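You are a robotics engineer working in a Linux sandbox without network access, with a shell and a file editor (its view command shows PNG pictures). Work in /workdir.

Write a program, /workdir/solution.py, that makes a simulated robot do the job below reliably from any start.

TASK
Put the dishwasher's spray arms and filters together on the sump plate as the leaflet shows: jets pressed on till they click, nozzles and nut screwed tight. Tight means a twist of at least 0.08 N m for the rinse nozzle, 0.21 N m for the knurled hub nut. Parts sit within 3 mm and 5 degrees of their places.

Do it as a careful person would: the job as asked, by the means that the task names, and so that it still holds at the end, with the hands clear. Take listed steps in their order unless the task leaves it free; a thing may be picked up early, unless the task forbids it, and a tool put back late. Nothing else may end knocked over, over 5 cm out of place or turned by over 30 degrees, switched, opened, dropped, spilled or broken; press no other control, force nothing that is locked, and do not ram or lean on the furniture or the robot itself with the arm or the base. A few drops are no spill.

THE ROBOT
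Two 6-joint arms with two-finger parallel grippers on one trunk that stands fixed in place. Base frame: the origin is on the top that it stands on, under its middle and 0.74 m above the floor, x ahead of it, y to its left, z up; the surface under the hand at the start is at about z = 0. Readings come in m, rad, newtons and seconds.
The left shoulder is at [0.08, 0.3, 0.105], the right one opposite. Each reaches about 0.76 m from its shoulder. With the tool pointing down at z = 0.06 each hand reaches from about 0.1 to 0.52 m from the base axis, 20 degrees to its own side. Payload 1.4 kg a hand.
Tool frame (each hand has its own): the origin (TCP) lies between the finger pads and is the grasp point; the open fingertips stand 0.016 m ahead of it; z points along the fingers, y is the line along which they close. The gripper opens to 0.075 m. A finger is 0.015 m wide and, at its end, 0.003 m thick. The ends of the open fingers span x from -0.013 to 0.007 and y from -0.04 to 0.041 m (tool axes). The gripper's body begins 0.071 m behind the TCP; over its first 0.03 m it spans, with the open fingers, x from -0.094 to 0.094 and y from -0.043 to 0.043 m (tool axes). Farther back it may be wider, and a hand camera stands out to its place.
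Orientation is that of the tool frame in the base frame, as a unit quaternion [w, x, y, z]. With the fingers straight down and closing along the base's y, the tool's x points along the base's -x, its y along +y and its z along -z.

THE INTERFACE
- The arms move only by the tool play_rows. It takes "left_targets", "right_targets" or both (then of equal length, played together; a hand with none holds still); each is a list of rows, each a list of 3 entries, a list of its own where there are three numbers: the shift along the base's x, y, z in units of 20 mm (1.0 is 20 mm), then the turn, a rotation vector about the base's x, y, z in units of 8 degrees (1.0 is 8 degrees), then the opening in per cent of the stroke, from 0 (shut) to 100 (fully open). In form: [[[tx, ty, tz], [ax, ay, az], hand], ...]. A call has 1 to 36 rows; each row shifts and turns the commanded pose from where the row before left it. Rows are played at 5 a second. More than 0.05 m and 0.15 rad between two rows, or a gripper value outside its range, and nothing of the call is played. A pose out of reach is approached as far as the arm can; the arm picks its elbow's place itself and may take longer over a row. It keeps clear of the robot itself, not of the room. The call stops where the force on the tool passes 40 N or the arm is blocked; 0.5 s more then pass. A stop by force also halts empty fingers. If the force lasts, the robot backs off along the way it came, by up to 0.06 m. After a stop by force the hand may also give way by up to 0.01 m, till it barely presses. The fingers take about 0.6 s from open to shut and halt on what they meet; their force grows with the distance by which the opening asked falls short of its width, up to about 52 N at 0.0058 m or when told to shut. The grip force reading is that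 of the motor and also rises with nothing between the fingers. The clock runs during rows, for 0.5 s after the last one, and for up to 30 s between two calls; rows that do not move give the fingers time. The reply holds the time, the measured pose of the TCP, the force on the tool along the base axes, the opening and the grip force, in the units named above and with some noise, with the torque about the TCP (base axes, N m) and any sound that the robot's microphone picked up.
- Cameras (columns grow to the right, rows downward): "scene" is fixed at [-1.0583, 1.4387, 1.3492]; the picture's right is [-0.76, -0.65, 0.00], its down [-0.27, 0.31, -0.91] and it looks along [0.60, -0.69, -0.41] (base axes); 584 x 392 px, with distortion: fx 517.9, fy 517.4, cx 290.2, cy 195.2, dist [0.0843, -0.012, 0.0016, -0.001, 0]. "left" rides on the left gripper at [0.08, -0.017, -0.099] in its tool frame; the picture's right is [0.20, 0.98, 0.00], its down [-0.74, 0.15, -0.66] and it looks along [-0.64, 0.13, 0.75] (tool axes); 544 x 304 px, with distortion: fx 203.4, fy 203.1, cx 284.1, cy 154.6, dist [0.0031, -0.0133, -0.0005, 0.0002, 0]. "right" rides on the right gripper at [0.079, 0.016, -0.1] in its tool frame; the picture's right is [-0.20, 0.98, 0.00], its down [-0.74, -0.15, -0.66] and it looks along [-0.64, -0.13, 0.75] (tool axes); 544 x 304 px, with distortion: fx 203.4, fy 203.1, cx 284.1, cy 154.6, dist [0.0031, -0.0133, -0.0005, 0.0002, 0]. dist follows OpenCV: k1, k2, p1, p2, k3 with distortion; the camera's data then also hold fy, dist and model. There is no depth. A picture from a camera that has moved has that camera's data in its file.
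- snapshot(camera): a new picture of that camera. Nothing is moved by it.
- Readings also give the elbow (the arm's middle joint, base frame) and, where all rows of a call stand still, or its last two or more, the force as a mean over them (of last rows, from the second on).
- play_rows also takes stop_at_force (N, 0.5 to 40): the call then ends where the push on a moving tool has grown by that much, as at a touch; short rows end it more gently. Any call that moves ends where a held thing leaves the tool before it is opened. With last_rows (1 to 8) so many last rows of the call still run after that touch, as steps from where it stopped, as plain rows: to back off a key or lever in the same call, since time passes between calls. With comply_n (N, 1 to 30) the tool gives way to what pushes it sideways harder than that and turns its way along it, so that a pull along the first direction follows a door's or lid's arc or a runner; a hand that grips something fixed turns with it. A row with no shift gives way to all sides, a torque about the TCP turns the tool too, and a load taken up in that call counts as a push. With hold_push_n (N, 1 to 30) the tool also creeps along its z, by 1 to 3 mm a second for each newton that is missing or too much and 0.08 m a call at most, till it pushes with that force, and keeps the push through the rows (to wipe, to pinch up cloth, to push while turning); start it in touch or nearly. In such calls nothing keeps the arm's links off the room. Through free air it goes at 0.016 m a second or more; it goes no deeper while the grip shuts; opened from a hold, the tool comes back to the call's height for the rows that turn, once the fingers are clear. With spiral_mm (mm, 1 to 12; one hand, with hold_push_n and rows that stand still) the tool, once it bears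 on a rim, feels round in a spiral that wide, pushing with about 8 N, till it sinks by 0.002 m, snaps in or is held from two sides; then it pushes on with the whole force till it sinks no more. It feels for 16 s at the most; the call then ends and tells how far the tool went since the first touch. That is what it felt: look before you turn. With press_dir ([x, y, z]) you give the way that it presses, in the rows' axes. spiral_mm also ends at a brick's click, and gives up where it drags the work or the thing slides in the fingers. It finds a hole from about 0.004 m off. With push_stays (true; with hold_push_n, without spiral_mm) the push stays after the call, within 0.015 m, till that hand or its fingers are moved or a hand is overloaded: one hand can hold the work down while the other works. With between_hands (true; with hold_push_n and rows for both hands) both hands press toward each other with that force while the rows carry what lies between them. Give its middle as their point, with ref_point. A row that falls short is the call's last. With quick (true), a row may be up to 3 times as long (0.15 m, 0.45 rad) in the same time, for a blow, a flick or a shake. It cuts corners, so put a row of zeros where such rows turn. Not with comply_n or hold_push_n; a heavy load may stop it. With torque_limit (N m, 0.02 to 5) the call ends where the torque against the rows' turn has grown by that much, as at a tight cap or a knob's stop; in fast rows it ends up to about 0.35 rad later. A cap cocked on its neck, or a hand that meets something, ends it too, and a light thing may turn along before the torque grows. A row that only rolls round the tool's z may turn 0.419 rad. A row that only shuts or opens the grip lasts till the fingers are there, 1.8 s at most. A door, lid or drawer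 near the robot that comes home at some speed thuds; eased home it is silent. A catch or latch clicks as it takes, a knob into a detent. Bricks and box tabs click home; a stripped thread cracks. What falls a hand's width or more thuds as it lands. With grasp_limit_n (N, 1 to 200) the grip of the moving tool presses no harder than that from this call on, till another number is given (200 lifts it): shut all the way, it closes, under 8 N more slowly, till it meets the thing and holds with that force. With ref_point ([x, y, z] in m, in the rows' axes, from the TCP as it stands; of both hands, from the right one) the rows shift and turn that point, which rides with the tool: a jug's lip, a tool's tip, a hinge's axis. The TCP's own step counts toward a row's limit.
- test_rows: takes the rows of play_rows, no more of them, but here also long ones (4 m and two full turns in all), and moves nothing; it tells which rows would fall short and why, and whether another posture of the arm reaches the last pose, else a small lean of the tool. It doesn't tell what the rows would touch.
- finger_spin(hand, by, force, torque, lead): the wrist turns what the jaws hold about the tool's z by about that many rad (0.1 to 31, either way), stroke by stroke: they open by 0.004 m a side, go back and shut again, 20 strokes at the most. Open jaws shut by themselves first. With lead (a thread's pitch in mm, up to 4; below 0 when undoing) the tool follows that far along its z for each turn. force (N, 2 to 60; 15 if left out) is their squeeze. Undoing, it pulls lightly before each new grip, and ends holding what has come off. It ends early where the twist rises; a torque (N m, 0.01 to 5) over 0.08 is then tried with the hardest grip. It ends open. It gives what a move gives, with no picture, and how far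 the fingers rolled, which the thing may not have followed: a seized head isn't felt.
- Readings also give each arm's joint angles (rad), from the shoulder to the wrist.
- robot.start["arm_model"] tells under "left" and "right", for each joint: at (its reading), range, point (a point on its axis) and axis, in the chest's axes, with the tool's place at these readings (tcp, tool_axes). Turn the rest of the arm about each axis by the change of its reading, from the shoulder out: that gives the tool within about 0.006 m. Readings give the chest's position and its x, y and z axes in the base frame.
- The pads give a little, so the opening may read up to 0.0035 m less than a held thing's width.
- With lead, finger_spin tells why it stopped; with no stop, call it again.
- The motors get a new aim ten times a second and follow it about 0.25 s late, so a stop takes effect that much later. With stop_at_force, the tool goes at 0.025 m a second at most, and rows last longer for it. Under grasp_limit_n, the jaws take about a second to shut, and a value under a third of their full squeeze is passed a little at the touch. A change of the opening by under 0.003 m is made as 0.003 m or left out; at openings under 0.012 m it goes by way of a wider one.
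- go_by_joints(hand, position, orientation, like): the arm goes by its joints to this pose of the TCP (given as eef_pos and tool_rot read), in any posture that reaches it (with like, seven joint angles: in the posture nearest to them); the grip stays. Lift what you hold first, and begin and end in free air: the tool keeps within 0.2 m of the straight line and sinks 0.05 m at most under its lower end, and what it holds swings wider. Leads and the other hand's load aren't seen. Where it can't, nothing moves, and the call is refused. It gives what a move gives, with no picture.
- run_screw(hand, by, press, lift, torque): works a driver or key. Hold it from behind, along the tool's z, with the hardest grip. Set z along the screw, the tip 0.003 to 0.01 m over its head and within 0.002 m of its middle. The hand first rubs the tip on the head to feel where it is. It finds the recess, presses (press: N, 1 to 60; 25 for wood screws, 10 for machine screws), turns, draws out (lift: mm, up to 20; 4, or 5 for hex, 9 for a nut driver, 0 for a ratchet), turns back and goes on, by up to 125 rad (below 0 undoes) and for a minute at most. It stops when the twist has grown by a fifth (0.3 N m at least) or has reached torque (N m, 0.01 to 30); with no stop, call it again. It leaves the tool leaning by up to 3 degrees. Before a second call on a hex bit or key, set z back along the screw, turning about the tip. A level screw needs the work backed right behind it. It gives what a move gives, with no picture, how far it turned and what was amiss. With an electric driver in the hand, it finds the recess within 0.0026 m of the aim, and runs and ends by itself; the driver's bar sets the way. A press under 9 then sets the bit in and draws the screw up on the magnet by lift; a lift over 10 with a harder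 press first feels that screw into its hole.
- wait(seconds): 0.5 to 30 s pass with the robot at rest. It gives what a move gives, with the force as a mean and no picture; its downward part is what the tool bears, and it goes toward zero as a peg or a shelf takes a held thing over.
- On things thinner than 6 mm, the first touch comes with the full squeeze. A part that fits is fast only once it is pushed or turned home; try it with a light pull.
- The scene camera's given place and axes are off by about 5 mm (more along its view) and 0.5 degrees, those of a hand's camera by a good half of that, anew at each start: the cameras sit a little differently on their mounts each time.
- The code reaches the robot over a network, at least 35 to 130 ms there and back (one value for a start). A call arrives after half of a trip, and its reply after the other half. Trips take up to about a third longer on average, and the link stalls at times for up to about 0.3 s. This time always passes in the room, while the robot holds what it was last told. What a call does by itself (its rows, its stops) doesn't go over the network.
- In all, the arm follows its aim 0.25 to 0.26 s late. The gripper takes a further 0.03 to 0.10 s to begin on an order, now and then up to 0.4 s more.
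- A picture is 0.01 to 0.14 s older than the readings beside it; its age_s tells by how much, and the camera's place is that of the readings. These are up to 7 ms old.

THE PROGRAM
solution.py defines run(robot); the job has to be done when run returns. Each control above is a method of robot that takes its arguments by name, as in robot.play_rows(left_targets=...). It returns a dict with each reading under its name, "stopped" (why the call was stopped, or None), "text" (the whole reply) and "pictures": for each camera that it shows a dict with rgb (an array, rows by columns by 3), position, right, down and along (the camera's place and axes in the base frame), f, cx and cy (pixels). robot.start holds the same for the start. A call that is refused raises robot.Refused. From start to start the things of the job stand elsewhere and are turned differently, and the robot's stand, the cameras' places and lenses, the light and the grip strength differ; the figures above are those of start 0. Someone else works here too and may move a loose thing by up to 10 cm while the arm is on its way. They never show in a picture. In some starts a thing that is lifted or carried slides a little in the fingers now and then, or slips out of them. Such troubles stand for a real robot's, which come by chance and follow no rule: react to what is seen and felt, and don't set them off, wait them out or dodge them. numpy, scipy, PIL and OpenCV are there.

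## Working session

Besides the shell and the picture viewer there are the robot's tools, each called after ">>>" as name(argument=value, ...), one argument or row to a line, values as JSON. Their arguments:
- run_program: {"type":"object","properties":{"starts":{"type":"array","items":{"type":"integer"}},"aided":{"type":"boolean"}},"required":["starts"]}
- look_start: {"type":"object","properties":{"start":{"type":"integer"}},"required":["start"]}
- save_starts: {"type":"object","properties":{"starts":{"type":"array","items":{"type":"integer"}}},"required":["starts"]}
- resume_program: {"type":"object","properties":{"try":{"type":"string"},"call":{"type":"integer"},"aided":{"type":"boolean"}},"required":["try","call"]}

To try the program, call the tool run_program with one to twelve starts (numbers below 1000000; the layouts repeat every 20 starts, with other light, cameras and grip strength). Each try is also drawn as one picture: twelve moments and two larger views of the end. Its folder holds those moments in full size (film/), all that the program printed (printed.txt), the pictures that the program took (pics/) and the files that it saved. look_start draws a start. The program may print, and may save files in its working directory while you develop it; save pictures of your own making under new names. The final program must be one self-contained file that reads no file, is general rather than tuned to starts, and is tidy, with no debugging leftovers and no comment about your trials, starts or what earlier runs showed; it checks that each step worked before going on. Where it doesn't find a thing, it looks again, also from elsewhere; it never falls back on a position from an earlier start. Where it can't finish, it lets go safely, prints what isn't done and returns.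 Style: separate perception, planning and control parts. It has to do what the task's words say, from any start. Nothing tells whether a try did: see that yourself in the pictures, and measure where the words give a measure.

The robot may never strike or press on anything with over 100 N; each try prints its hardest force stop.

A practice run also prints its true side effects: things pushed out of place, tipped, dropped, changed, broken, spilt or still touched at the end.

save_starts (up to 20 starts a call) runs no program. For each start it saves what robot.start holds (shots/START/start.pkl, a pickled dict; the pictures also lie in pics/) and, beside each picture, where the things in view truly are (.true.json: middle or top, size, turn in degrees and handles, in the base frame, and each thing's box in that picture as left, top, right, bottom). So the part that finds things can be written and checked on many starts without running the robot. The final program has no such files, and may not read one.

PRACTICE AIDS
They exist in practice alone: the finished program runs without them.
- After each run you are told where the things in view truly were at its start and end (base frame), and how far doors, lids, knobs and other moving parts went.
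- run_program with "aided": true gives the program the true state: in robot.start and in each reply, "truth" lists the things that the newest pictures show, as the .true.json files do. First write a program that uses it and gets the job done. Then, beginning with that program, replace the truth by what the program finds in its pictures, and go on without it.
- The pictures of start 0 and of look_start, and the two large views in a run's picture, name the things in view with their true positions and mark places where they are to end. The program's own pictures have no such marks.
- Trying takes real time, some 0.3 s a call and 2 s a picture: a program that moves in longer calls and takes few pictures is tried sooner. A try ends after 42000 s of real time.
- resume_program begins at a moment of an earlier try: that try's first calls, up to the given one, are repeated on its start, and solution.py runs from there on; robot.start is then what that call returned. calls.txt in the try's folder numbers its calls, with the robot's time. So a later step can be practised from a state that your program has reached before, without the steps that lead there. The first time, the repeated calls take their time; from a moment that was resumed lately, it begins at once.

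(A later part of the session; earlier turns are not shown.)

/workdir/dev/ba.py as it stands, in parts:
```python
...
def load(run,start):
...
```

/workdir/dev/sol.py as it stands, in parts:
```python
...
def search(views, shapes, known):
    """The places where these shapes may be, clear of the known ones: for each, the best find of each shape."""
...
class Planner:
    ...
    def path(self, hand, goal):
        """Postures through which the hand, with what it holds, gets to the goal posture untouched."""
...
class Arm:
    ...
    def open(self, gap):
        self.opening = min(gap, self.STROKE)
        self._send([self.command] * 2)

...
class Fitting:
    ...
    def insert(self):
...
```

```bash
cd /workdir && cat dev/wrap.py dev/dbg.py; cat tmp/tr.py tmp/show.py; ls runs
```

```text
"""dev harness: runs sol.run with tracing"""
import sys; sys.path.insert(0,'/workdir/dev')
import dbg
from dbg import *
import sol, traceback, os
def harness(robot,resume=None,body=None):
    rec=Rec(robot); out=open('trace.txt','w'); looks=[]; t0=time.process_time()
    call=lambda: rec.first+len(rec.log)-1
    def now():
        for n,k,r in rec.log[::-1]:
            if 't' in r: return r['t']
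    def say(*a): print('[%d %.0fs]'%(call(),now()),*a,file=out,flush=True)
    dbg.say=say
    def truth(thing):
        for n,k,r in rec.log[:-3:-1]:
            T=[t for t in r.get('truth',[]) if t['name']==thing.shape.name]
            if T:
                t=min(T,key=lambda t:length(np.array(t['centre'][:2])*1e3-thing.place[:2]))
                return '(true %s z%s yaw %s tilt %s)'%(np.array(t['centre'][:2])*1e3,np.array(t['foot_top_z'])*1e3,t['yaw'],t['tilt'])
        return ''
    def patch(cls,name,after=None,before=None):
        f0=getattr(cls,name)
        def f(self,*a,**k):
            if before: before(self,*a,**k)
            try: r=f0(self,*a,**k)
            except Trouble as e:
                if not getattr(e,'said',0) and not isinstance(e,Snug): say('  TROUBLE in',name,':',e); e.said=1
                raise
            if after: after(self,r,*a,**k)
            return r
        setattr(cls,name,f)
    def note(sc,r,pic,hand,*a,**k):
        if looks and looks[-1][0]==call(): looks.pop()
        looks.append((call(),hand.side,hand.camera.pose(),hand.tool.pose(),hand.gap,[(t.shape.name,t.pose(),t.fit,t.seen) for t in sc.things]))
    patch(Scene,'observe',note)
    st={}
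    def rb(sc,pic,hand,thing,*a,**k): st['r']=(thing.pose(),thing.fit)
    def ra(sc,r,pic,hand,thing,*a,**k):
        note(sc,r,pic,hand)
        if thing.fit!=st['r'][1]: say('  reconsidered',thing.shape.name,'%.2f->%.2f'%(st['r'][1],thing.fit),untwist(inverse(st['r'][0])@thing.pose())*[1,1,1,57,57,57])
    patch(Scene,'reconsider',ra,rb)
    def heard(l,r,*a,**k):
        s=[x[:150] for x in sounds(l.reply) if x and 'torque grew' not in x]
        if s: say('  robot:',s)
    patch(Link,'play',heard)
    F=lambda f:'fit %.2f/%.2f on %.2f/%.2f'%(f.part.fit,f.part.seen,f.seat.on.fit,f.seat.on.seen)
    rel=lambda f:untwist(inverse(f.seat.pose())@f.part.pose())*[1,1,1,57,57,57]
    patch(Station,'find_base',lambda s,r,arm,thing,*a,**k:say('base',arm.side,thing.shape.name,thing.place,'%.2f'%thing.fit))
    patch(sol,'identify',lambda sc,r,views,things:say('identify',len(views),'views:',' '.join('%s(%d,%d)'%(t.shape.name.split()[-1][:3],*t.place[:2]) if t in sc.things else t.shape.name+' MISSING' for t in things)))
    patch(Fitting,'__init__',lambda f,r,*a:say(' plan',f.plan.side,'cost %.1f lean %.0f take %.0f fit %.0f'%(f.plan.cost,f.plan.lean/DEG,wrap(f.plan.taking)/DEG,wrap(f.plan.fitting)/DEG),'from',f.part.place.round()))
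    patch(Fitting,'_check_part',lambda f,r:st.setdefault('c',[]).append('%.2f/%.2f'%(f.part.fit,f.part.seen)))
    patch(Fitting,'_look_at_grip',lambda f,r:st.setdefault('c',[]).append('grip'))
    def sb(s,pic,arm,seat): st['sp']=(seat.part.fit,seat.part.seen,seat.misalignment)
    def sa(s,r,pic,arm,seat):
        note(s.scene,r,pic,arm.hand)
        if st['sp'][0]<.33 or st['sp'][1]<.1: say('  spray scan',r,'%.2f/%.2f %.1f -> %.2f/%.2f %.1f'%(*st['sp'][:2],st['sp'][2]/DEG,seat.part.fit,seat.part.seen,seat.misalignment/DEG),truth(seat.part))
    patch(Station,'shows_spray_arm',sa,sb)
    patch(Fitting,'take',lambda f,r:say(' took',st.pop('c',0),'gap %.1f'%f.arm.hand.gap,'fit %.2f'%f.part.fit,'in hand',transform(inverse(f.arm.tool),f.part.place)))
    patch(Fitting,'_lower',lambda f,r,aim:say(' lowered',r,rel(f)[:3],truth(f.part)),lambda f,aim:say(' aim',np.array(aim)[:2],'at',rel(f)[:5],F(f),truth(f.part),truth(f.seat.on)))
    patch(Fitting,'_feel_round',None,lambda f,rise,aim:say('  feel round at',rise,'rise %.1f'%f.rise))
    def recall(sc,m):
        if sys._getframe(2).f_code.co_name=='_caught': f=sys._getframe(2).f_locals['self']; say('  seen rise %.1f'%f.rise,F(f))
    patch(Scene,'recall',None,recall)
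    patch(Fitting,'press',lambda f,r:say(' pressed',st.get('F'),truth(f.part)))
    patch(Arm,'follow',lambda a,r,goals,force=0,*x,**k:st.update(F=max(force,st.get('F',0))))
    patch(Fitting,'_stroke',lambda f,r,t:st.setdefault('s',[]).append('%d/%.2f/%s'%(f._angle/DEG,f.arm.twist,truth(f.seat.on).split('yaw ')[-1].split('.')[0] if f.seat.carrier else '')))
    patch(Fitting,'screw',lambda f,r:say(' tight %.2f'%r,'after %.0f'%(f.seat.turned/DEG),' '.join(st.pop('s',[])),truth(f.part)))
    patch(Fitting,'confirm',lambda f,r:say(' placed',rel(f),F(f),'support',untwist(f.seat.on.local)[3:]/DEG,truth(f.part),truth(f.seat.on) if f.seat.carrier else ''))
    for n in ('insert','put_back','let_go'): patch(Fitting,n)
    def step(job,seat):
        st.clear(); n=save_state(job,rec) if not os.path.exists('state_%d.pkl'%call()) else call()
        say('STEP',job.seats.index(seat),seat.shape.name,'cpu %.0f'%(time.process_time()-t0))
    patch(Job,'fill',None,step)
    patch(Job,'nudge',lambda j,r,seat,plan:say(' nudged to %.1f'%(seat.misalignment/DEG),'fit %.2f'%seat.part.fit,truth(seat.part)),lambda j,seat,plan:say(' nudge',seat.shape.name,'%.1f'%(seat.misalignment/DEG),plan.side,'lean %.0f'%(plan.lean/DEG)))
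    patch(Job,'inspect',lambda j,r:say('inspected',[round(s.misalignment/DEG,1) for s in j.spray_seats],' '.join('%.2f'%s.part.fit for s in j.seats)))
    class Stop(Exception): pass
    seek0=Station.seek
    def seek(*a,**k):
        try: return seek0(*a,**k)
        except Trouble as e: raise Stop(str(e))
    Station.seek=seek
    patch(Job,'align'); patch(Station,'go')
    try:
        if resume:
            job=load_state(*resume[:2],rec,*resume[2:]); job.station.link.robot=rec; open('first.txt','w').write(str(resume[1]))
            if body: return body(job)
            def assemble(self):
                self.seats_all=self.seats
                Station.survey=lambda *a:None; f0=Job.persist
                Job.persist=lambda s,step,seat: None if seat.done and step==s.fill or (step==s.align and s.seats[11 if seat.shape is WASH_ARM else 17].done and not s.seats[-1].done) else f0(s,step,seat)
                a0(self)
            a0=Job.assemble; Job.assemble=assemble; sol.Job=lambda robot:job
        sol.run(rec)
    except Stop as e: say('STOP',e); print('dev stop:',e)
    except Exception: say('CRASH',traceback.format_exc()); raise
    finally:
        say('END cpu %.0f'%(time.process_time()-t0)); rec.save(); pickle.dump(looks,open('looks.pkl','wb'))
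import sys; sys.path.insert(0,'/workdir/dev'); sys.path.insert(0,'/workdir/tmp')
import pickle, time
from sol import *
np.set_printoptions(suppress=True,linewidth=200,precision=2)
SH={s.name:s for s in (PLATE,CUP,PIPE,BUSH,WASH_ARM,SLEEVE,RINSE_ARM,COLLAR,NUT,JET,NOZZLE)}
def overlay(scene,pic,hand,things=None,s=3,crop=None):
    im=cv2.resize(pic.rgb[:,:,::-1].astype('u1'),None,fx=s,fy=s,interpolation=cv2.INTER_CUBIC)
    for t,si in scene._sights(pic,hand,scene.things if things is None else things,np.zeros(scene.size)).items():
        for p in pic.project(si.points): cv2.circle(im,tuple(np.round(((p+.5)*s-.5)*16).astype(int)),12,(0,0,255),-1,cv2.LINE_AA,4)
    if crop: im=im[crop[1]*s:crop[3]*s,crop[0]*s:crop[2]*s]
    return im
def truth_pose(t):
    c=np.array(t['centre'])*1e3; s=SH[t['name']]
    return upright(c[0],c[1],t['foot_top_z'][0]*1e3,np.radians(t['yaw']+(90 if s is PLATE else 0)))
def feed(scene,r):
    for h,H in scene.hands.items(): H.follow(H.kinematics.read(r,h),1e3*r[h+'_finger_gap'])
class Rec:
    def __init__(s,robot):
        s.robot=robot; s.start=robot.start; s.log=[('start',{},s.strip(robot.start))]; s.Refused=robot.Refused
    def strip(s,r):
        r=dict(r); r['pictures']={k:{a:b for a,b in v.items() if a!='rgb'} for k,v in r.get('pictures',{}).items()}; return r
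    def __getattr__(s,n):
        def f(**k):
            r=getattr(s.robot,n)(**k); s.log.append((n,k,s.strip(r))); return r
        return f
    def save(s): pickle.dump(s.log,open('log.pkl','wb'))
def load_log(run,start=None):
    import glob
    d=glob.glob(f'/workdir/runs/{int(run):03d}_start'+('*' if start is None else str(start)))[0]; log=pickle.load(open(d+'/log.pkl','rb'))
    files=sorted(f for f in glob.glob(d+'/pics/*.png') if '/000_' not in f); k=0
    snaps=[x for x in log[1:] if x[2]['pictures']]; files=[f for f in files if 'scene' not in f]
    for h,p in log[0][2]['pictures'].items(): p['file']=f'{d}/pics/000_{h}.png'
    for x,f in zip(snaps[::-1],files[::-1]):
        for h,p in x[2]['pictures'].items(): p['file']=f; assert h in f,(h,f)
    return log
def with_rgb(r):
    r=dict(r); r['pictures']={h:{**p,'rgb':cv2.imread(p['file'])[:,:,::-1]} for h,p in r['pictures'].items()}; return r
def all_truth(n):
    import json,glob
    return json.load(open(f'/workdir/shots/{n}/pics/000_scene.true.json'))['things']
def union_truth(n):
    import json
    out=[]
    for c in ('scene','left','right'):
        for t in json.load(open(f'/workdir/shots/{n%20}/pics/000_{c}.true.json'))['things']:
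            if t['name'] in SH and not any(u['name']==t['name'] and np.allclose(u['centre'],t['centre'],atol=.004) for u in out): out.append(t)
    return out
def truth_scene(sc,n):
    for t in union_truth(n):
        s=SH[t['name']]; sc.things.append(Thing(sc,s,None,truth_pose(t),spread((1,1,.2),(.1,.1,1 if s.period else .01))))
    for t in sc.things:
        if t.shape is PLATE: return t
def seats_of(plate,wash,rinse):
    S=[Seat(CUP,plate,upright(*a,PLATE_FLOOR),13) for a in SEATS]+[Seat(PIPE,plate,upright(*SOCKET,PLATE_FLOOR),20)]
    def ring(s,z,yaw=0): return Seat(s,plate,upright(0,0,z,yaw),SPINDLE_TOP-z)
    S+=[ring(BUSH,52),ring(WASH_ARM,64,90*DEG)]
    S+=[Seat(JET,wash,upright(k*x,0,17),8) for k in (1,-1) for x in JET_STUDS]
    S+=[ring(SLEEVE,81),ring(RINSE_ARM,105,35*DEG)]
    S+=[Seat(NOZZLE,rinse,upright(k*x,0,14),8) for k in (1,-1) for x in NOZZLE_STUDS]
    return S+[ring(COLLAR,121),ring(NUT,129)]
def tell(job,thing,ref=None):
    """estimate vs truth of the nearest thing of that name in the last reply"""
    T=[t for t in job.link.robot.log[-1][2].get('truth',[]) if t['name']==thing.shape.name]
    if not T: return 'no truth'
    t=min(T,key=lambda t:length(np.array(t['centre'][:2])*1e3-thing.place[:2]))
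    return 'true %s z%s yaw %s tilt %s'%(np.array(t['centre'][:2])*1e3,np.array(t['foot_top_z'])*1e3,t['yaw'],t['tilt'])
def sounds(r):
    known=('t:','left_','right_','chest','head','left joints','right joints')
    return [l for l in r['text'].split('\n') if not l.startswith(known)]
import sol as _sol
_G={id(v):k for k,v in vars(_sol).items() if isinstance(v,(Shape,))}
class _P(pickle.Pickler):
    def persistent_id(s,o):
        if isinstance(o,Rec): return 'rec'
        if isinstance(o,Shape): return _G.get(id(o))
def save_state(state,rec,name=None):
    n=rec.first+len(rec.log)-1
    _P(open('state_%d.pkl'%n,'wb')).dump(state); return n
def load_state(run,n,rec,start='*'):
    import glob
    class U(pickle.Unpickler):
        def persistent_load(s,k): return rec if k=='rec' else getattr(_sol,k)
    if rec: rec.first=n
    return U(open(glob.glob('/workdir/runs/%03d_start%s/state_%d.pkl'%(run,start,n))[0],'rb')).load()
Rec.first=0
def trace_looks():
    look0=Job.look
    def look(job,arm,*a,**k):
        p=look0(job,arm,*a,**k); rec=job.link.robot; sc=job.scene
        cv2.imwrite('o%03d.jpg'%(rec.first+len(rec.log)-1),overlay(sc,p,arm.hand,sc.things+[arm.hand.fingers],2)[::-1,::-1]); return p
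    Job.look=look
def replay(run,start=None):
    """yields (index,name,args,reply,picture or None)"""
    import glob,os
    d=glob.glob('/workdir/runs/%03d_start%s'%(run,'*' if start is None else start))[0]; log=pickle.load(open(d+'/log.pkl','rb'))
    files=sorted((f for f in glob.glob(d+'/pics/*.png') if '/000_' not in f and 'scene' not in f),key=lambda f:int(os.path.basename(f).split('_')[0]))
    n=sum(x[0]=='snapshot' for x in log); files=iter(files[len(files)-n:])
    for i,(name,k,r) in enumerate(log):
        yield i,name,k,r,(Picture({**r['pictures'][k['camera']],'rgb':cv2.imread(next(files))[:,:,::-1]}) if name=='snapshot' else None)
def tray_truth(n):
    T=union_truth(n); out={}
    for side,nom,ref in (('left',(350,290),(450,345)),('right',(350,-330),(445,-335))):
        c=[t for t in T if t['name']=='filter cup' and (t['centre'][1]>0)==(side=='left')][0]
        out[side]=np.array(c['centre'][:2])*1e3+(rotation([0,0,np.radians(c['yaw']+90)])[:2,:2]@(np.array(nom)-ref))
    return out
def first_scene(run,s):
    import glob
    d=glob.glob('/workdir/runs/%03d_start%d'%(run,s))[0]; st=pickle.load(open(d+'/log.pkl','rb'))[0][2]
    st['pictures']={h:{**p,'rgb':cv2.imread(f'{d}/pics/000_{h}.png')[:,:,::-1]} for h,p in st['pictures'].items()}
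    sc=Scene(st); feed(sc,st)
    for h,H in sc.hands.items(): sc.observe(Picture(st['pictures'][h]),H,[H.fingers])
    return sc
"""tr.py run [starts]: the unusual lines of the traces"""
import sys,glob,re
run=int(sys.argv[1]); ds=sorted(glob.glob('/workdir/runs/%03d_*'%run),key=lambda d:int(d.split('start')[-1]))
for d in ds:
    s=d.split('start')[-1]
    if sys.argv[2:] and s not in sys.argv[2:]: continue
    print('== start',s); step=''; last=''; n=0; feel=0; aims=0; out=[]
    for l in open(d+'/trace.txt'):
        l=l.rstrip()
        m=re.search(r'STEP (\d+)',l)
        if m: step=m[1]; aims=0
        if ' aim ' in l: aims+=1
        if 'feel round' in l and step!='18': feel+=1
        key=re.sub(r'^\[.*?\]','',l)
        if re.search("TROUBLE|CRASH|STOP|thud|crack|lowered False|spray scan|reconsidered|'grip', 'grip'|END|inspected|nudged|identify [34] ",l) or 'robot:' in l and 'snap' not in l:
            if key==last: continue
            last=key; l=re.sub(r' +',' ',l); l=re.sub(r'; the commanded pose.*','',l); l=re.sub(r'\(true.*?yaw (\S+) tilt (\S+)\)',r'(y\1 t\2)',l); l=re.sub(r' \d+s\]',']',l)
            print('s'+step,l[:135])
    print('   feels',feel)
"""show.py run start scale crop(x0,y0,x1,y1|all) calls... : pictures with the estimated things drawn"""
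import sys; sys.path.insert(0,'/workdir/dev')
from dbg import *
import glob,os
def pictures(run,s):
    d='/workdir/runs/%03d_start%d'%(run,s); log=pickle.load(open(d+'/log.pkl','rb')); looks={l[0]:l for l in pickle.load(open(d+'/looks.pkl','rb'))}
    first=int(open(d+'/first.txt').read()) if os.path.exists(d+'/first.txt') else 0
    files=sorted((f for f in glob.glob(d+'/pics/*.png') if '/000_' not in f and 'scene' not in f),key=lambda f:int(os.path.basename(f).split('_')[0]))
    snaps=[i for i,x in enumerate(log) if x[0]=='snapshot']; files=dict(zip(snaps[::-1],files[::-1]))
    def get(c):
        n,k,r=log[c-first]; return Picture({**r['pictures'][k['camera']],'rgb':cv2.imread(files[c-first])[:,:,::-1]}),looks.get(c),r
    return get,[i+first for i in snaps]
ALL={**SH,'tray':TRAY}
def draw(pic,look,s,crop,edges=True):
    im=cv2.resize(pic.rgb[:,:,::-1].astype('u1'),None,fx=s,fy=s,interpolation=cv2.INTER_CUBIC)
    if look and edges:
        _,side,cam,tool,gap,things=look
        sc=[(ALL[n],p) for n,p,f,se in things]+[(hand_shapes(side,gap)[0],tool)]
        for x in sc:
            si=Sight(pic,cam,*x,[o for o in sc if o is not x and o[0] is not TRAY])
            for p in pic.project(si.points): cv2.circle(im,tuple(np.round(((p+.5)*s-.5)*16).astype(int)),12,(0,0,255),-1,cv2.LINE_AA,4)
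    if crop: im=im[int(crop[1]*s):int(crop[3]*s),int(crop[0]*s):int(crop[2]*s)]
    return im[::-1,::-1].copy()
if __name__=='__main__':
    run,st,s=int(sys.argv[1]),int(sys.argv[2]),float(sys.argv[3]); crop=None if sys.argv[4]=='all' else eval(sys.argv[4])
    get,snaps=pictures(run,st); ims=[]
    for a in sys.argv[5:]:
        c=int(a.rstrip('r')); c=min(x for x in snaps if x>=c); pic,look,r=get(c); im=draw(pic,look,s,crop,not a.endswith('r'))
        cv2.putText(im,str(c),(3,14),0,.5,(0,255,255),1); ims.append(im)
    cols=max(1,min(len(ims),1400//ims[0].shape[1])); ims+=[0*ims[0]]*(-len(ims)%cols)
    cv2.imwrite('/workdir/tmp/g.png',np.vstack([np.hstack(ims[i:i+cols]) for i in range(0,len(ims),cols)]))
002_start1
003_start1
004_start1
005_start1
006_start3
007_start0
007_start1
007_start10
007_start13
007_start17
007_start2
007_start4
007_start6
008_start1
009_start1
010_start1
011_start1
012_start1
013_start1
014_start1
015_start1
016_start1
017_start1
018_start1
019_start1
020_start0
020_start1
020_start10
020_start11
020_start12
020_start15
020_start16
020_start17
020_start2
020_start6
020_start8
020_start9
021_start0
021_start1
022_start10
022_start2
022_start3
022_start4
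022_start5
022_start6
022_start7
022_start8
```

```bash
cd /workdir && cp -r src tmp/src_v2 && python3 tmp/tr.py 22 | cut -c1-150 | head -130
```

```text
== start 2
s0 [53] robot: ['heard: thud', 'stopped in row 18 (right hand): the held thing left the tool
s0 [53] TROUBLE in go : the right arm stopped in row 18 (right hand): the held thing left the tool
s0 [67] identify 4 views: filter cup MISSING
s0 [75] identify 3 views: filter cup MISSING
s0 [90] identify 3 views: cup(451,297)
s1 [117] TROUBLE in _check_part : the filter cup is not where it was
s1 [129] identify 4 views: filter cup MISSING
s1 [136] identify 3 views: filter cup MISSING
s1 [230] STOP not to be found: filter cup
s1 [230] END cpu 105
   feels 0
== start 3
s [11] TROUBLE in go : there is no free way for the left hand
s3 [143] lowered False [ 1.16 -0.26 71.55] (y-153.0 t1)
s4 [183] took ['0.48/0.76', '0.47/0.76', 'grip', 'grip'] gap 37.4 fit 0.45 in hand [ 2.08 -0.09 18.18]
s6 [261] lowered False [-0.66 0.23 5.67] (y-135.0 t1)
s6 [273] lowered False [-0.75 0.07 5.05] (y-135.0 t1)
s6 [283] lowered False [-1.16 -1.54 5.01] (y-135.0 t1)
s7 [331] lowered False [-0.49 -1.98 3.1 ] (y-127.0 t1)
s7 [342] lowered False [1.06 0.32 2.35] (y-127.0 t0)
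s7 [355] lowered False [-0.83 -1.86 3.05] (y-127.0 t1)
s9 [433] lowered False [-1.02 -0.16 6.72] (y-149.0 t1)
s9 [446] lowered False [-2.45 -0.8 5.77] (y-149.0 t2)
s10 [518] nudged to 1.7 fit 0.47 (y-92.0 t0)
s10 [532] nudged to 1.1 fit 0.47 (y-91.0 t0)
s13 [654] TROUBLE in follow : the right arm cannot reach far enough
s14 [705] TROUBLE in go : there is no free way for the right hand
s14 [725] END cpu 146
   feels 10
== start 4
s [39] TROUBLE in go : there is no free way for the left hand
s [51] identify 3 views: noz(301,-343)
s10 [420] nudged to -0.9 fit 0.42 (y-90.0 t0)
s15 [675] TROUBLE in fill : no hand can bring a rinse nozzle to its seat
s15 [676] END cpu 130
   feels 1
== start 5
s [11] TROUBLE in go : there is no free way for the left hand
s3 [149] lowered False [ 1.58 -2.58 70.94] (y-135.0 t3)
s3 [158] lowered False [ 1.05 -0.74 70.82] (y-135.0 t2)
s3 [171] lowered False [ 1.24 -2.42 70.6 ] (y-135.0 t1)
s10 [451] nudged to -1.3 fit 0.53 (y-87.0 t0)
s11 [476] lowered False [ 1.45 -1.54 40.34] (y90.0 t2)
s12 [519] lowered False [-2.35 -0.54 16.34] (y37.0 t2)
s15 [723] TROUBLE in fill : no hand can bring a rinse nozzle to its seat
s15 [724] END cpu 137
   feels 6
== start 6
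s [22] TROUBLE in go : there is no free way for the right hand
s3 [153] lowered False [ 0.18 0. 71.69] (y-155.0 t1)
s8 [335] lowered False [-0.26 1.27 7.83] (y-128.0 t1)
s10 [440] nudged to -1.0 fit 0.47 (y-90.0 t0)
s13 [510] TROUBLE in go : there is no free way for the right hand
s15 [830] spray scan False 0.48/0.08 0.7 -> 0.20/0.08 -13.7 (y32.0 t3)
s16 [845] spray scan False 0.04/0.59 -13.7 -> 0.24/0.56 0.8 (y32.0 t3)
s16 [845] TROUBLE in insert : the rinse arm is not where it was
s17 [969] lowered False [ 0.14 1.24 19.54] (y-47.0 t0)
s17 [976] lowered False [ 1. 0.37 19.31] (y-47.0 t0)
s17 [986] lowered False [ 1.51 2.51 19.56] (y-46.0 t1)
s18 [1443] inspected [np.float64(0.1), np.float64(1.3)] 0.39 0.35 0.46 -0.03 0.46 0.63 0.65 0.54 0.44 0.14 0.29 0.46 0.44 0.35 0.33 0.28 0.
s18 [1444] END cpu 189
   feels 6
== start 7
s2 [110] reconsidered overflow pipe 0.39->0.50 [ 0.93 -0.15 -2.97 0.09 0.11 -0.01]
s9 [355] lowered False [-0.25 1.85 4.84] (y-162.0 t0)
s11 [438] lowered False [ 0.77 -2.91 40.43] (y-129.0 t2)
s12 [468] robot: ['stopped in row 4 (right hand): the held thing left the tool
s12 [468] TROUBLE in follow : the right arm stopped in row 4 (right hand): the held thing left the tool
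s12 [481] identify 4 views: arm(341,-264)
s13 [534] lowered False [0.37 0.23 3.23]
s13 [536] spray scan True 0.25/0.85 2.9 -> 0.27/0.85 2.8 (y32.0 t1)
s16 [846] spray scan True 0.08/0.49 0.3 -> 0.47/0.46 -4.5 (y34.0 t3)
s16 [846] reconsidered rinse nozzle 0.19->0.47 [ 0.34 -0.66 -1.9 -2.32 -1.36 -0.07]
s16 [863] lowered False [-1.5 -0.07 3.3 ]
s16 [965] nudged to 1.5 fit 0.35 (y32.0 t0)
s18 [990] TROUBLE in _check_part : the knurled hub nut is not where it was
s18 [1002] identify 4 views: nut(311,-376)
s18 [1552] inspected [np.float64(-0.8), np.float64(1.4)] 0.43 0.41 0.50 0.34 0.60 0.52 0.57 0.47 0.41 0.46 0.38 0.57 0.41 0.36 0.23 0.43 0.
s18 [1553] END cpu 183
   feels 5
== start 8
s3 [142] reconsidered bearing bush 0.04->0.40 [ 0.75 0.39 -2.77 0.62 -0.8 0.01]
s4 [169] robot: ['stopped in row 4 (left hand): the held thing left the tool
s4 [169] TROUBLE in follow : the left arm stopped in row 4 (left hand): the held thing left the tool
s4 [182] identify 4 views: arm(348,278)
s10 [436] nudged to -0.9 fit 0.51 (y-88.0 t0)
s12 [467] reconsidered rinse arm 0.24->0.38 [-0.56 -1.15 -0.02 -0.01 -0. -0.15]
s13 [559] TROUBLE in follow : the right arm cannot reach far enough
s15 [817] spray scan True 0.52/0.08 0.9 -> 0.57/0.08 0.9 (y35.0 t1)
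s18 [1069] inspected [np.float64(-0.3), np.float64(0.3)] 0.10 0.37 0.41 0.13 0.48 0.29 0.29 0.27 0.60 0.58 0.60 0.51 0.42 0.29 0.37 0.30 0.
s18 [1070] END cpu 174
   feels 2
== start 10
s5 [207] took ['0.47/1.00', '0.41/1.00', 'grip', 'grip'] gap 14.6 fit 0.32 in hand [ 3.54 0.03 16.31]
s8 [312] TROUBLE in go : there is no free way for the left hand
s8 [332] END cpu 90
   feels 1
```

```bash
cd /workdir && for s in 4 5 6 7 8; do echo "== $s"; grep -E "STEP| aim " runs/022_start$s/trace.txt | awk '/STEP/{st=$4} / aim /{ if (st>=5 && st<=16 && st!=11 && st!=12) {n=split($0,a,"tilt "); printf "%s:%s ", st, substr(a[n],1,3)} } END{print ""}'; done; cat tmp/a3.py | head -40
```

```text
== 4
5:0) 6:0) 7:0) 8:0) 9:0) 10:0) 13:0) 14:0) 
== 5
5:0) 6:1) 7:0) 8:0) 9:0) 10:0) 13:0) 14:0) 
== 6
5:0) 6:0) 7:0) 8:0) 8:0) 9:0) 10:0) 13:0) 14:0) 15:0) 16:2) 
== 7
5:0) 6:0) 7:0) 8:0) 9:0) 9:0) 10:0) 13:0) 13:1) 14:0) 15:0) 16:3) 16:0) 
== 8
5:0) 6:0) 7:0) 8:0) 9:0) 10:0) 13:1) 14:0) 15:0) 16:0) 
"""error of the held part relative to its support at the first hover, along and across the camera's ray"""
import sys; sys.path.insert(0,'/workdir/dev')
from dbg import *
import re,glob
def rows(d):
    log=pickle.load(open(d+'/log.pkl','rb')); looks=pickle.load(open(d+'/looks.pkl','rb')); out=[]
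    name=None
    for line in open(d+'/trace.txt'):
        c=int(line[1:].split()[0]) if line[0]=='[' else 0
        if 'STEP' in line: name=re.search(r'STEP \d+ (.*) cpu',line)[1]; first=True
        if ' aim ' in line and first:
            first=False
            l=[l for l in looks if l[0]<=c][-1]; _,side,cam,tool,gap,things=l; T=log[l[0]][2].get('truth',[])
            p=min((p for n,p,f,s in things if n==name),key=lambda p:length(p[:3,3]-tool[:3,3]))
            sup={'wash jet':'wash arm','rinse nozzle':'rinse arm'}.get(name,'sump plate')
            q=[p for n,p,f,s in things if n==sup][0]
            tp=[t for t in T if t['name']==name]; tq=[t for t in T if t['name']==sup]
            if not tp or not tq: continue
            tp=min(tp,key=lambda t:length(np.array(t['centre'])*1e3-p[:3,3]))
            if length(np.array(tp['centre'][:2])*1e3-p[:2,3])>15: continue
            h=SH[name].height; mid=transform(p,h/2*UP)
            true=np.r_[np.array(tp['centre'][:2])*1e3,tp['centre'][2]*500+np.mean(tp['foot_top_z'])*500]
            if name=='wash arm' or name=='rinse arm': mid=transform(p,h/2*UP)
            Q=truth_pose(tq[0]); Q[2,3]={'sump plate':0,'wash arm':64,'rinse arm':106}[sup]
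            if abs(wrap(yaw_of(Q)-yaw_of(q)))>2: Q=Q@upright(yaw=np.pi)
            err=transform(Q,transform(inverse(q),mid))-true; ray=mid-cam[:3,3]; ray/=length(ray)
            pad=transform(tool,PAD); ax=p[:3,2]; at=p[:3,3]+ax*((pad-p[:3,3])@ax); y=transform(inverse(tool),at)[1]
            out.append((d[-11:],name,side,y*(1 if side=='left' else -1)*134/16.5,err@ray,err-ray*(err@ray),lean_of(tool)/DEG))
    return out
if __name__=='__main__':
    R=[r for a in sys.argv[1:] for d in sorted(glob.glob('/workdir/runs/%03d_*'%int(a))) for r in rows(d)]
    if len(R)<50:
        for r in R: print('%s %-16s %-5s ycue %5.1f along %5.1f'%r[:5],r[5],'%.0f'%r[6])
    for n in sorted({r[1] for r in R}):
        a=np.array([r[3:5] for r in R if r[1]==n]); print('%-16s n %2d cue %5.1f+-%.1f  along %5.1f+-%.1f max %.1f corr %.2f'%(n,len(a),a[:,0].mean(),a[:,0].std(),a[:,1].mean(),a[:,1].std(),abs(a[:,1]).max(),np.corrcoef(a.T)[0,1]))
```

```bash
cd /workdir && cat tmp/a1.py; sed -n '/STEP 3 /,/STEP 4 /p' runs/022_start5/trace.txt | cut -c1-260; python3 tmp/a1.py 22 5 140 180 "bearing bush" | cut -c1-200
```

```text
import sys; sys.path.insert(0,'/workdir/dev')
from dbg import *
run,s,a,b=map(int,sys.argv[1:5]); name=sys.argv[5] if len(sys.argv)>5 else 'rinse arm'
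d='/workdir/runs/%03d_start%d'%(run,s)
log=pickle.load(open(d+'/log.pkl','rb')); looks={l[0]:l for l in pickle.load(open(d+'/looks.pkl','rb'))}
first=int(sys.argv[6]) if len(sys.argv)>6 else 0
for i in range(a,b):
    n,k,r=log[i-first]
    T=[t for t in r.get('truth',[]) if t['name']==name]
    tr=' '.join('yaw %s tilt %s z %s'%(t['yaw'],t['tilt'],np.array(t['foot_top_z'])*1e3) for t in T)
    side='left' if 'left_targets' in k or k.get('camera')=='left' else 'right'
    rows=k.get(side+'_targets',[])
    es=''
    if i in looks:
        es=' '.join('est yaw %.1f tilt %.1f fit %.2f'%(yaw_of(p)/DEG,tilt_of(p)/DEG,f) for nm,p,f,se in looks[i][5] if nm==name)
    print(i,n[:4],len(rows),rows[0][2] and int(rows[0][2]) if rows else '','T',np.array(r.get(side+'_torque',[0]))[-1:],'F',np.array(r.get(side+'_wrist_force',[])),np.array(r.get(side+'_eef_pos',[]))*1e3,tr,es, (r.get('stopped') or '')[:30])
[127 234s] STEP 3 bearing bush cpu 71
[128 239s]  plan left cost 4.7 lean 20 take 3 fit -42 from [381. 366.   4.]
[139 251s]  took ['0.49/1.00', '0.36/1.00', 'grip'] gap 30.7 fit 0.51 in hand [ 4.88 -0.03 15.98]
[145 261s]  aim [0. 0.] at [ 0.26  0.01 90.31  0.01  0.08] fit 0.55/0.73 on 0.43/0.52 (true [328. -16.] z[140. 153.] yaw -135.0 tilt 1) (true [327. -15.] z[  0. 139.] yaw -88.0 tilt 0)
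[148 266s]   feel round at 53.80000000000001 rise 70.6
[149 271s]  lowered False [ 1.58 -2.58 70.94] (true [330. -18.] z[121. 135.] yaw -135.0 tilt 3)
[154 277s]  aim [0. 0.] at [-0.11  0.18 90.29 -0.06  0.03] fit 0.56/0.73 on 0.43/0.51 (true [329. -15.] z[140. 153.] yaw -135.0 tilt 0) (true [327. -15.] z[  0. 139.] yaw -88.0 tilt 0)
[157 282s]   feel round at 53.80000000000001 rise 70.8
[158 288s]  lowered False [ 1.05 -0.74 70.82] (true [330. -16.] z[121. 134.] yaw -135.0 tilt 2)
[167 297s]  aim [ 1.42 -1.41] at [ 2.01 -1.66 90.84 -0.18 -0.07] fit 0.55/0.73 on 0.42/0.51 (true [330. -18.] z[141. 153.] yaw -135.0 tilt 0) (true [327. -15.] z[  0. 139.] yaw -88.0 tilt 0)
[170 303s]   feel round at 53.80000000000001 rise 70.9
[171 308s]  lowered False [ 1.24 -2.42 70.6 ] (true [329. -18.] z[121. 134.] yaw -135.0 tilt 1)
[180 317s]  aim [-1.42  1.41] at [-1.6   1.21 90.82 -0.09 -0.11] fit 0.54/0.73 on 0.43/0.52 (true [326. -14.] z[141. 154.] yaw -135.0 tilt 1) (true [327. -15.] z[  0. 139.] yaw -88.0 tilt 0)
[187 330s]  lowered True [-0.69  0.09 10.21] (true [327. -15.] z[61. 73.] yaw -135.0 tilt 0)
[191 334s]  placed [  0.06   0.09   0.14  -0.42  -0.07 -59.17] fit 0.59/0.84 on 0.42/0.49 support [-0.02  0.02  2.75] (true [327. -15.] z[52. 64.] yaw -135.0 tilt 0) 
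[191 334s] STEP 4 wash arm cpu 78
140 play 4 0.0 T [-0.02] F [ 0.   0.3 -0.9] [386.3 362.3  43.1] yaw -90.0 tilt 0 z [29. 41.]  
141 play 19 0.0 T [-0.02] F [-1.7  0.6 -0.4] [329.5  -0.3 159.8] yaw -135.0 tilt 0 z [145. 157.]  
142 snap 0  T [0] F [] [] yaw -135.0 tilt 0 z [145. 157.] est yaw -57.2 tilt 1.1 fit 0.54 
143 play 2 0.0 T [-0.03] F [ 1.9 -2.5  1.9] [329.4  -2.3 152.4] yaw -135.0 tilt 1 z [137. 150.]  
144 snap 0  T [0] F [] [] yaw -135.0 tilt 1 z [137. 150.] est yaw -56.4 tilt 0.2 fit 0.55 
145 play 2 0.0 T [0.04] F [-0.4 -1.3 -1.4] [330.   -1.5 155.1] yaw -135.0 tilt 1 z [140. 153.]  
146 play 6 0.0 T [-0.01] F [ 2.4 -2.  -0.1] [329.8  -2.  142.3] yaw -135.0 tilt 1 z [127. 140.]  
147 play 5 0.0 T [0.04] F [ 1.7 -3.3  2.4] [330.9  -2.4 135.9] yaw -135.0 tilt 1 z [121. 134.]  
148 play 7 0.0 T [0.01] F [ 1.7 -1.9  6.2] [330.9  -3.3 135.1] yaw -135.0 tilt 2 z [121. 135.]  
149 play 23 0.0 T [-0.06] F [ 0.9 -0.6  7.3] [330.7  -3.6 135.1] yaw -135.0 tilt 3 z [121. 135.]  
150 play 9 0.0 T [-0.03] F [-3.2  2.2 -1.7] [331.6  -1.  159.8] yaw -135.0 tilt 1 z [145. 158.]  
151 snap 0  T [0] F [] [] yaw -135.0 tilt 1 z [145. 158.] est yaw -56.7 tilt 0.5 fit 0.55 
152 play 2 0.0 T [-0.02] F [-0.3  0.6  1. ] [331.4  -1.5 157.5] yaw -135.0 tilt 1 z [143. 156.]  
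153 snap 0  T [0] F [] [] yaw -135.0 tilt 1 z [143. 156.] est yaw -56.7 tilt 0.3 fit 0.56 
154 play 2 0.0 T [-0.01] F [ 0.4  0.9 -0.4] [329.8  -1.7 155. ] yaw -135.0 tilt 0 z [140. 153.]  
155 play 6 0.0 T [-0.02] F [ 2.3 -1.8  1.1] [330.9  -2.3 141.2] yaw -135.0 tilt 0 z [126. 139.]  
156 play 5 0.0 T [0.02] F [ 2.1 -2.4  3.8] [330.5  -2.  135.7] yaw -135.0 tilt 1 z [121. 134.]  
157 play 7 0.0 T [0.01] F [-0.3 -0.6  8.1] [330.1  -1.7 135. ] yaw -135.0 tilt 2 z [121. 134.]  
158 play 23 0.0 T [-0.02] F [0.  1.1 5.8] [329.9  -1.9 135. ] yaw -135.0 tilt 2 z [121. 134.]  
159 play 9 0.0 T [-0.03] F [-1.4  2.1 -1.4] [331.2  -1.4 156.2] yaw -135.0 tilt 0 z [142. 154.]  
160 snap 0  T [0] F [] [] yaw -135.0 tilt 0 z [142. 154.] est yaw -56.8 tilt 0.3 fit 0.53 
161 play 2 0.0 T [0.] F [-1.8  2.7 -2.6] [331.5  -2.8 154.7] yaw -135.0 tilt 0 z [140. 153.]  
162 snap 0  T [0] F [] [] yaw -135.0 tilt 0 z [140. 153.] est yaw -56.8 tilt 0.2 fit 0.55 
163 play 2 0.0 T [-0.01] F [-2.   1.9 -1.4] [331.5  -3.  155.1] yaw -135.0 tilt 0 z [141. 153.]  
164 play 2 0.0 T [-0.03] F [-1.5  2.6 -0.1] [330.5  -4.5 155.2] yaw -135.0 tilt 0 z [141. 153.]  
165 play 2 0.0 T [-0.02] F [ 2.  -1.2  0.7] [331.2  -3.2 153.3] yaw -135.0 tilt 0 z [138. 151.]  
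166 play 2 0.0 T [-0.02] F [-0.8  1.7 -1.6] [330.3  -4.4 155.6] yaw -135.0 tilt 0 z [141. 153.]  
167 play 2 0.0 T [0.06] F [0.9 0.  0. ] [330.7  -3.7 155.7] yaw -135.0 tilt 0 z [141. 153.]  
168 play 6 0.0 T [0.01] F [ 0.1 -1.6 -0.3] [330.3  -3.3 141.8] yaw -135.0 tilt 1 z [127. 139.]  
169 play 5 0.0 T [-0.03] F [ 3.3 -2.6  4. ] [330.2  -3.5 135.9] yaw -135.0 tilt 1 z [121. 134.]  
170 play 7 0.0 T [-0.02] F [ 0.9 -1.2  5.9] [329.4  -3.7 135. ] yaw -135.0 tilt 2 z [121. 134.]  
171 play 23 0.0 T [-0.02] F [-0.7  0.7  5.8] [329.6  -4.  135. ] yaw -135.0 tilt 1 z [121. 134.]  
172 play 9 0.0 T [0.] F [-1.9  1.9 -1.4] [331.   -3.6 157.3] yaw -135.0 tilt 1 z [143. 155.]  
173 snap 0  T [0] F [] [] yaw -135.0 tilt 1 z [143. 155.] est yaw -56.9 tilt 0.1 fit 0.54 
174 play 2 0.0 T [-0.03] F [ 1.6 -2.5  0.7] [329.4  -1.1 153.1] yaw -135.0 tilt 1 z [138. 151.]  
175 snap 0  T [0] F [] [] yaw -135.0 tilt 1 z [138. 151.] est yaw -56.8 tilt 0.6 fit 0.54 
176 play 2 0.0 T [0.] F [ 2.7 -2.9  2.1] [328.1   0.6 154.6] yaw -135.0 tilt 1 z [140. 152.]  
177 play 2 0.0 T [0.] F [ 1.1 -1.   0.3] [327.5   1.4 153.3] yaw -135.0 tilt 1 z [139. 151.]  
178 play 2 0.0 T [0.03] F [-1.4  1.2 -1.4] [327.7   1.4 153.2] yaw -135.0 tilt 1 z [139. 151.]  
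179 play 2 0.0 T [0.03] F [-2.5  2.  -1.3] [326.8   0.7 154. ] yaw -135.0 tilt 1 z [139. 152.]  
```

```bash
cd /workdir && grep -h " tight " runs/022_start{3,4,5,6,7,8}/trace.txt | python3 -c "
import sys,re
for l in sys.stdin:
    m=re.search(r'tight (\S+) after (\d+) (.*?) \(',l) or re.search(r'tight (\S+) after (\d+) (.*)',l)
    s=[x.split('/') for x in m[3].split()]
    print(m[1],m[2],len(s),' '.join(x[1].replace('0.','.') for x in s))
"; python3 - <<'E'
import sys; sys.path.insert(0,'/workdir/dev')
from dbg import *
for s in (6,7):
    log=pickle.load(open('/workdir/runs/022_start%d/log.pkl'%s,'rb'))
    out=[]
    for i,(n,k,r) in enumerate(log[-560:-20]):
        if n=='play_rows':
            side='left' if 'left_targets' in k else 'right'
            out.append(('S' if r['stopped'] else '')+('|' if len(k[side+'_targets'])>6 else '')+'%d'%(100*r[side+'_torque'][2]))
    print(s,' '.join(out[-170:]))
E
```

```text
0.25 1133 4 .08 .03 .02 .07
0.23 1120 10 .05 .08 .08 .02 .05 .05 .03 .03 .11 .01
0.24 1128 10 .02 .04 .05 .04 .04 .04 -.01 .00 .13 .01
0.25 1135 10 .02 .04 .04 .05 .04 .04 .02 .05 .16 .03
0.25 1107 10 .06 .07 .08 .02 .05 .05 .07 .01 .10 .04
0.26 1119 10 -.02 .00 .11 .06 .00 .05 .05 .02 .18 .03
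0.24 1123 10 .03 .04 .01 .00 .03 .03 .02 .03 .15 .05
0.28 1100 10 .10 .00 .06 .06 .08 .05 .04 .03 .19 .02
0.25 1102 10 .05 .00 .03 .06 .02 .06 .03 .03 .15 .03
0.57 2174 19 .06 .03 .01 .00 .05 .06 .05 .02 -.01 .02 .07 .02 .04 .05 .06 .06 .05 .23 .03
0.24 1161 10 .03 .04 .05 .06 .00 .04 .02 .00 .15 .03
0.23 1142 10 .00 .06 .06 .06 .01 .06 .02 .02 .12 .03
0.31 1085 10 .07 .04 .05 .04 .04 .02 .05 .06 .21 -.01
0.42 1096 10 .04 .06 .05 .03 .01 .04 .06 .09 .16 .10
0.46 2172 19 .04 .08 .04 .10 .03 .04 .04 .07 .07 .03 .03 .03 .03 .07 .10 .01 .05 .31 -.13
0.24 1149 4 .07 .05 .08 .05
0.30 1110 10 .06 .02 .05 .03 .04 .02 .04 .03 .10 .03
0.23 1104 10 .07 .07 .06 .03 .05 .02 .04 .05 .17 .01
0.31 1096 10 .06 .03 .10 .05 .03 .06 .06 .05 .22 .02
0.45 2207 19 .05 .01 .05 .11 .07 .03 .08 .03 .05 .07 .06 .07 .00 .07 .09 .05 -.03 -.02 .00
6 8 9 7 6 2 9 7 10 2 5 0 7 5 5 12 4 6 5 7 6 4 7 1 2 8 5 7 7 5 8 9 5 4 7 5 4 9 7 4 7 5 9 10 10 10 3 7 8 3 3 9 0 3 9 6 8 10 5 5 3 6 6 5 5 9 7 6 3 |-3 3 -7 S|4 10 10 5 9 3 6 7 5 6 7 8 1 3 7 6 6 4 8 9 9 8 1 6 2 6 5 7 8 8 4 5 10 1 4 4 5 3 0 7 6 7 10 8 10 6 1 3 6 4 5 5 4 9 4 2 4 4 7 9 5 3 9 5 7 8 5 2 7 5 0 9 10 10 9 6 4 5 5 3 4 5 6 |-5 -3 S|-4 11 17 21 23 20 23 5 |-1 0 0 -13 S|3 -4
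7 2 4 5 4 5 3 1 2 4 0 6 2 6 6 -3 7 4 6 2 4 7 3 0 7 7 5 4 3 6 6 3 5 1 10 4 8 5 3 4 6 6 5 4 8 4 3 7 4 3 3 7 0 6 1 8 7 3 |-2 0 -1 S|-3 6 8 10 4 7 5 6 5 7 4 4 4 5 7 8 8 9 6 1 5 4 7 5 6 8 1 4 9 5 7 6 6 1 7 9 7 3 7 4 3 7 10 6 8 7 7 10 1 6 3 4 7 11 6 5 0 8 1 5 9 3 8 2 9 8 5 8 10 3 6 6 8 5 4 4 3 6 8 10 -4 |-1 -6 |1 1 |0 3 -2 |5 5 |-6 -4 S|0 6 14 17 19 27 28 31 31 3 |3 1 -6 S|-7 1 21 30 31
```

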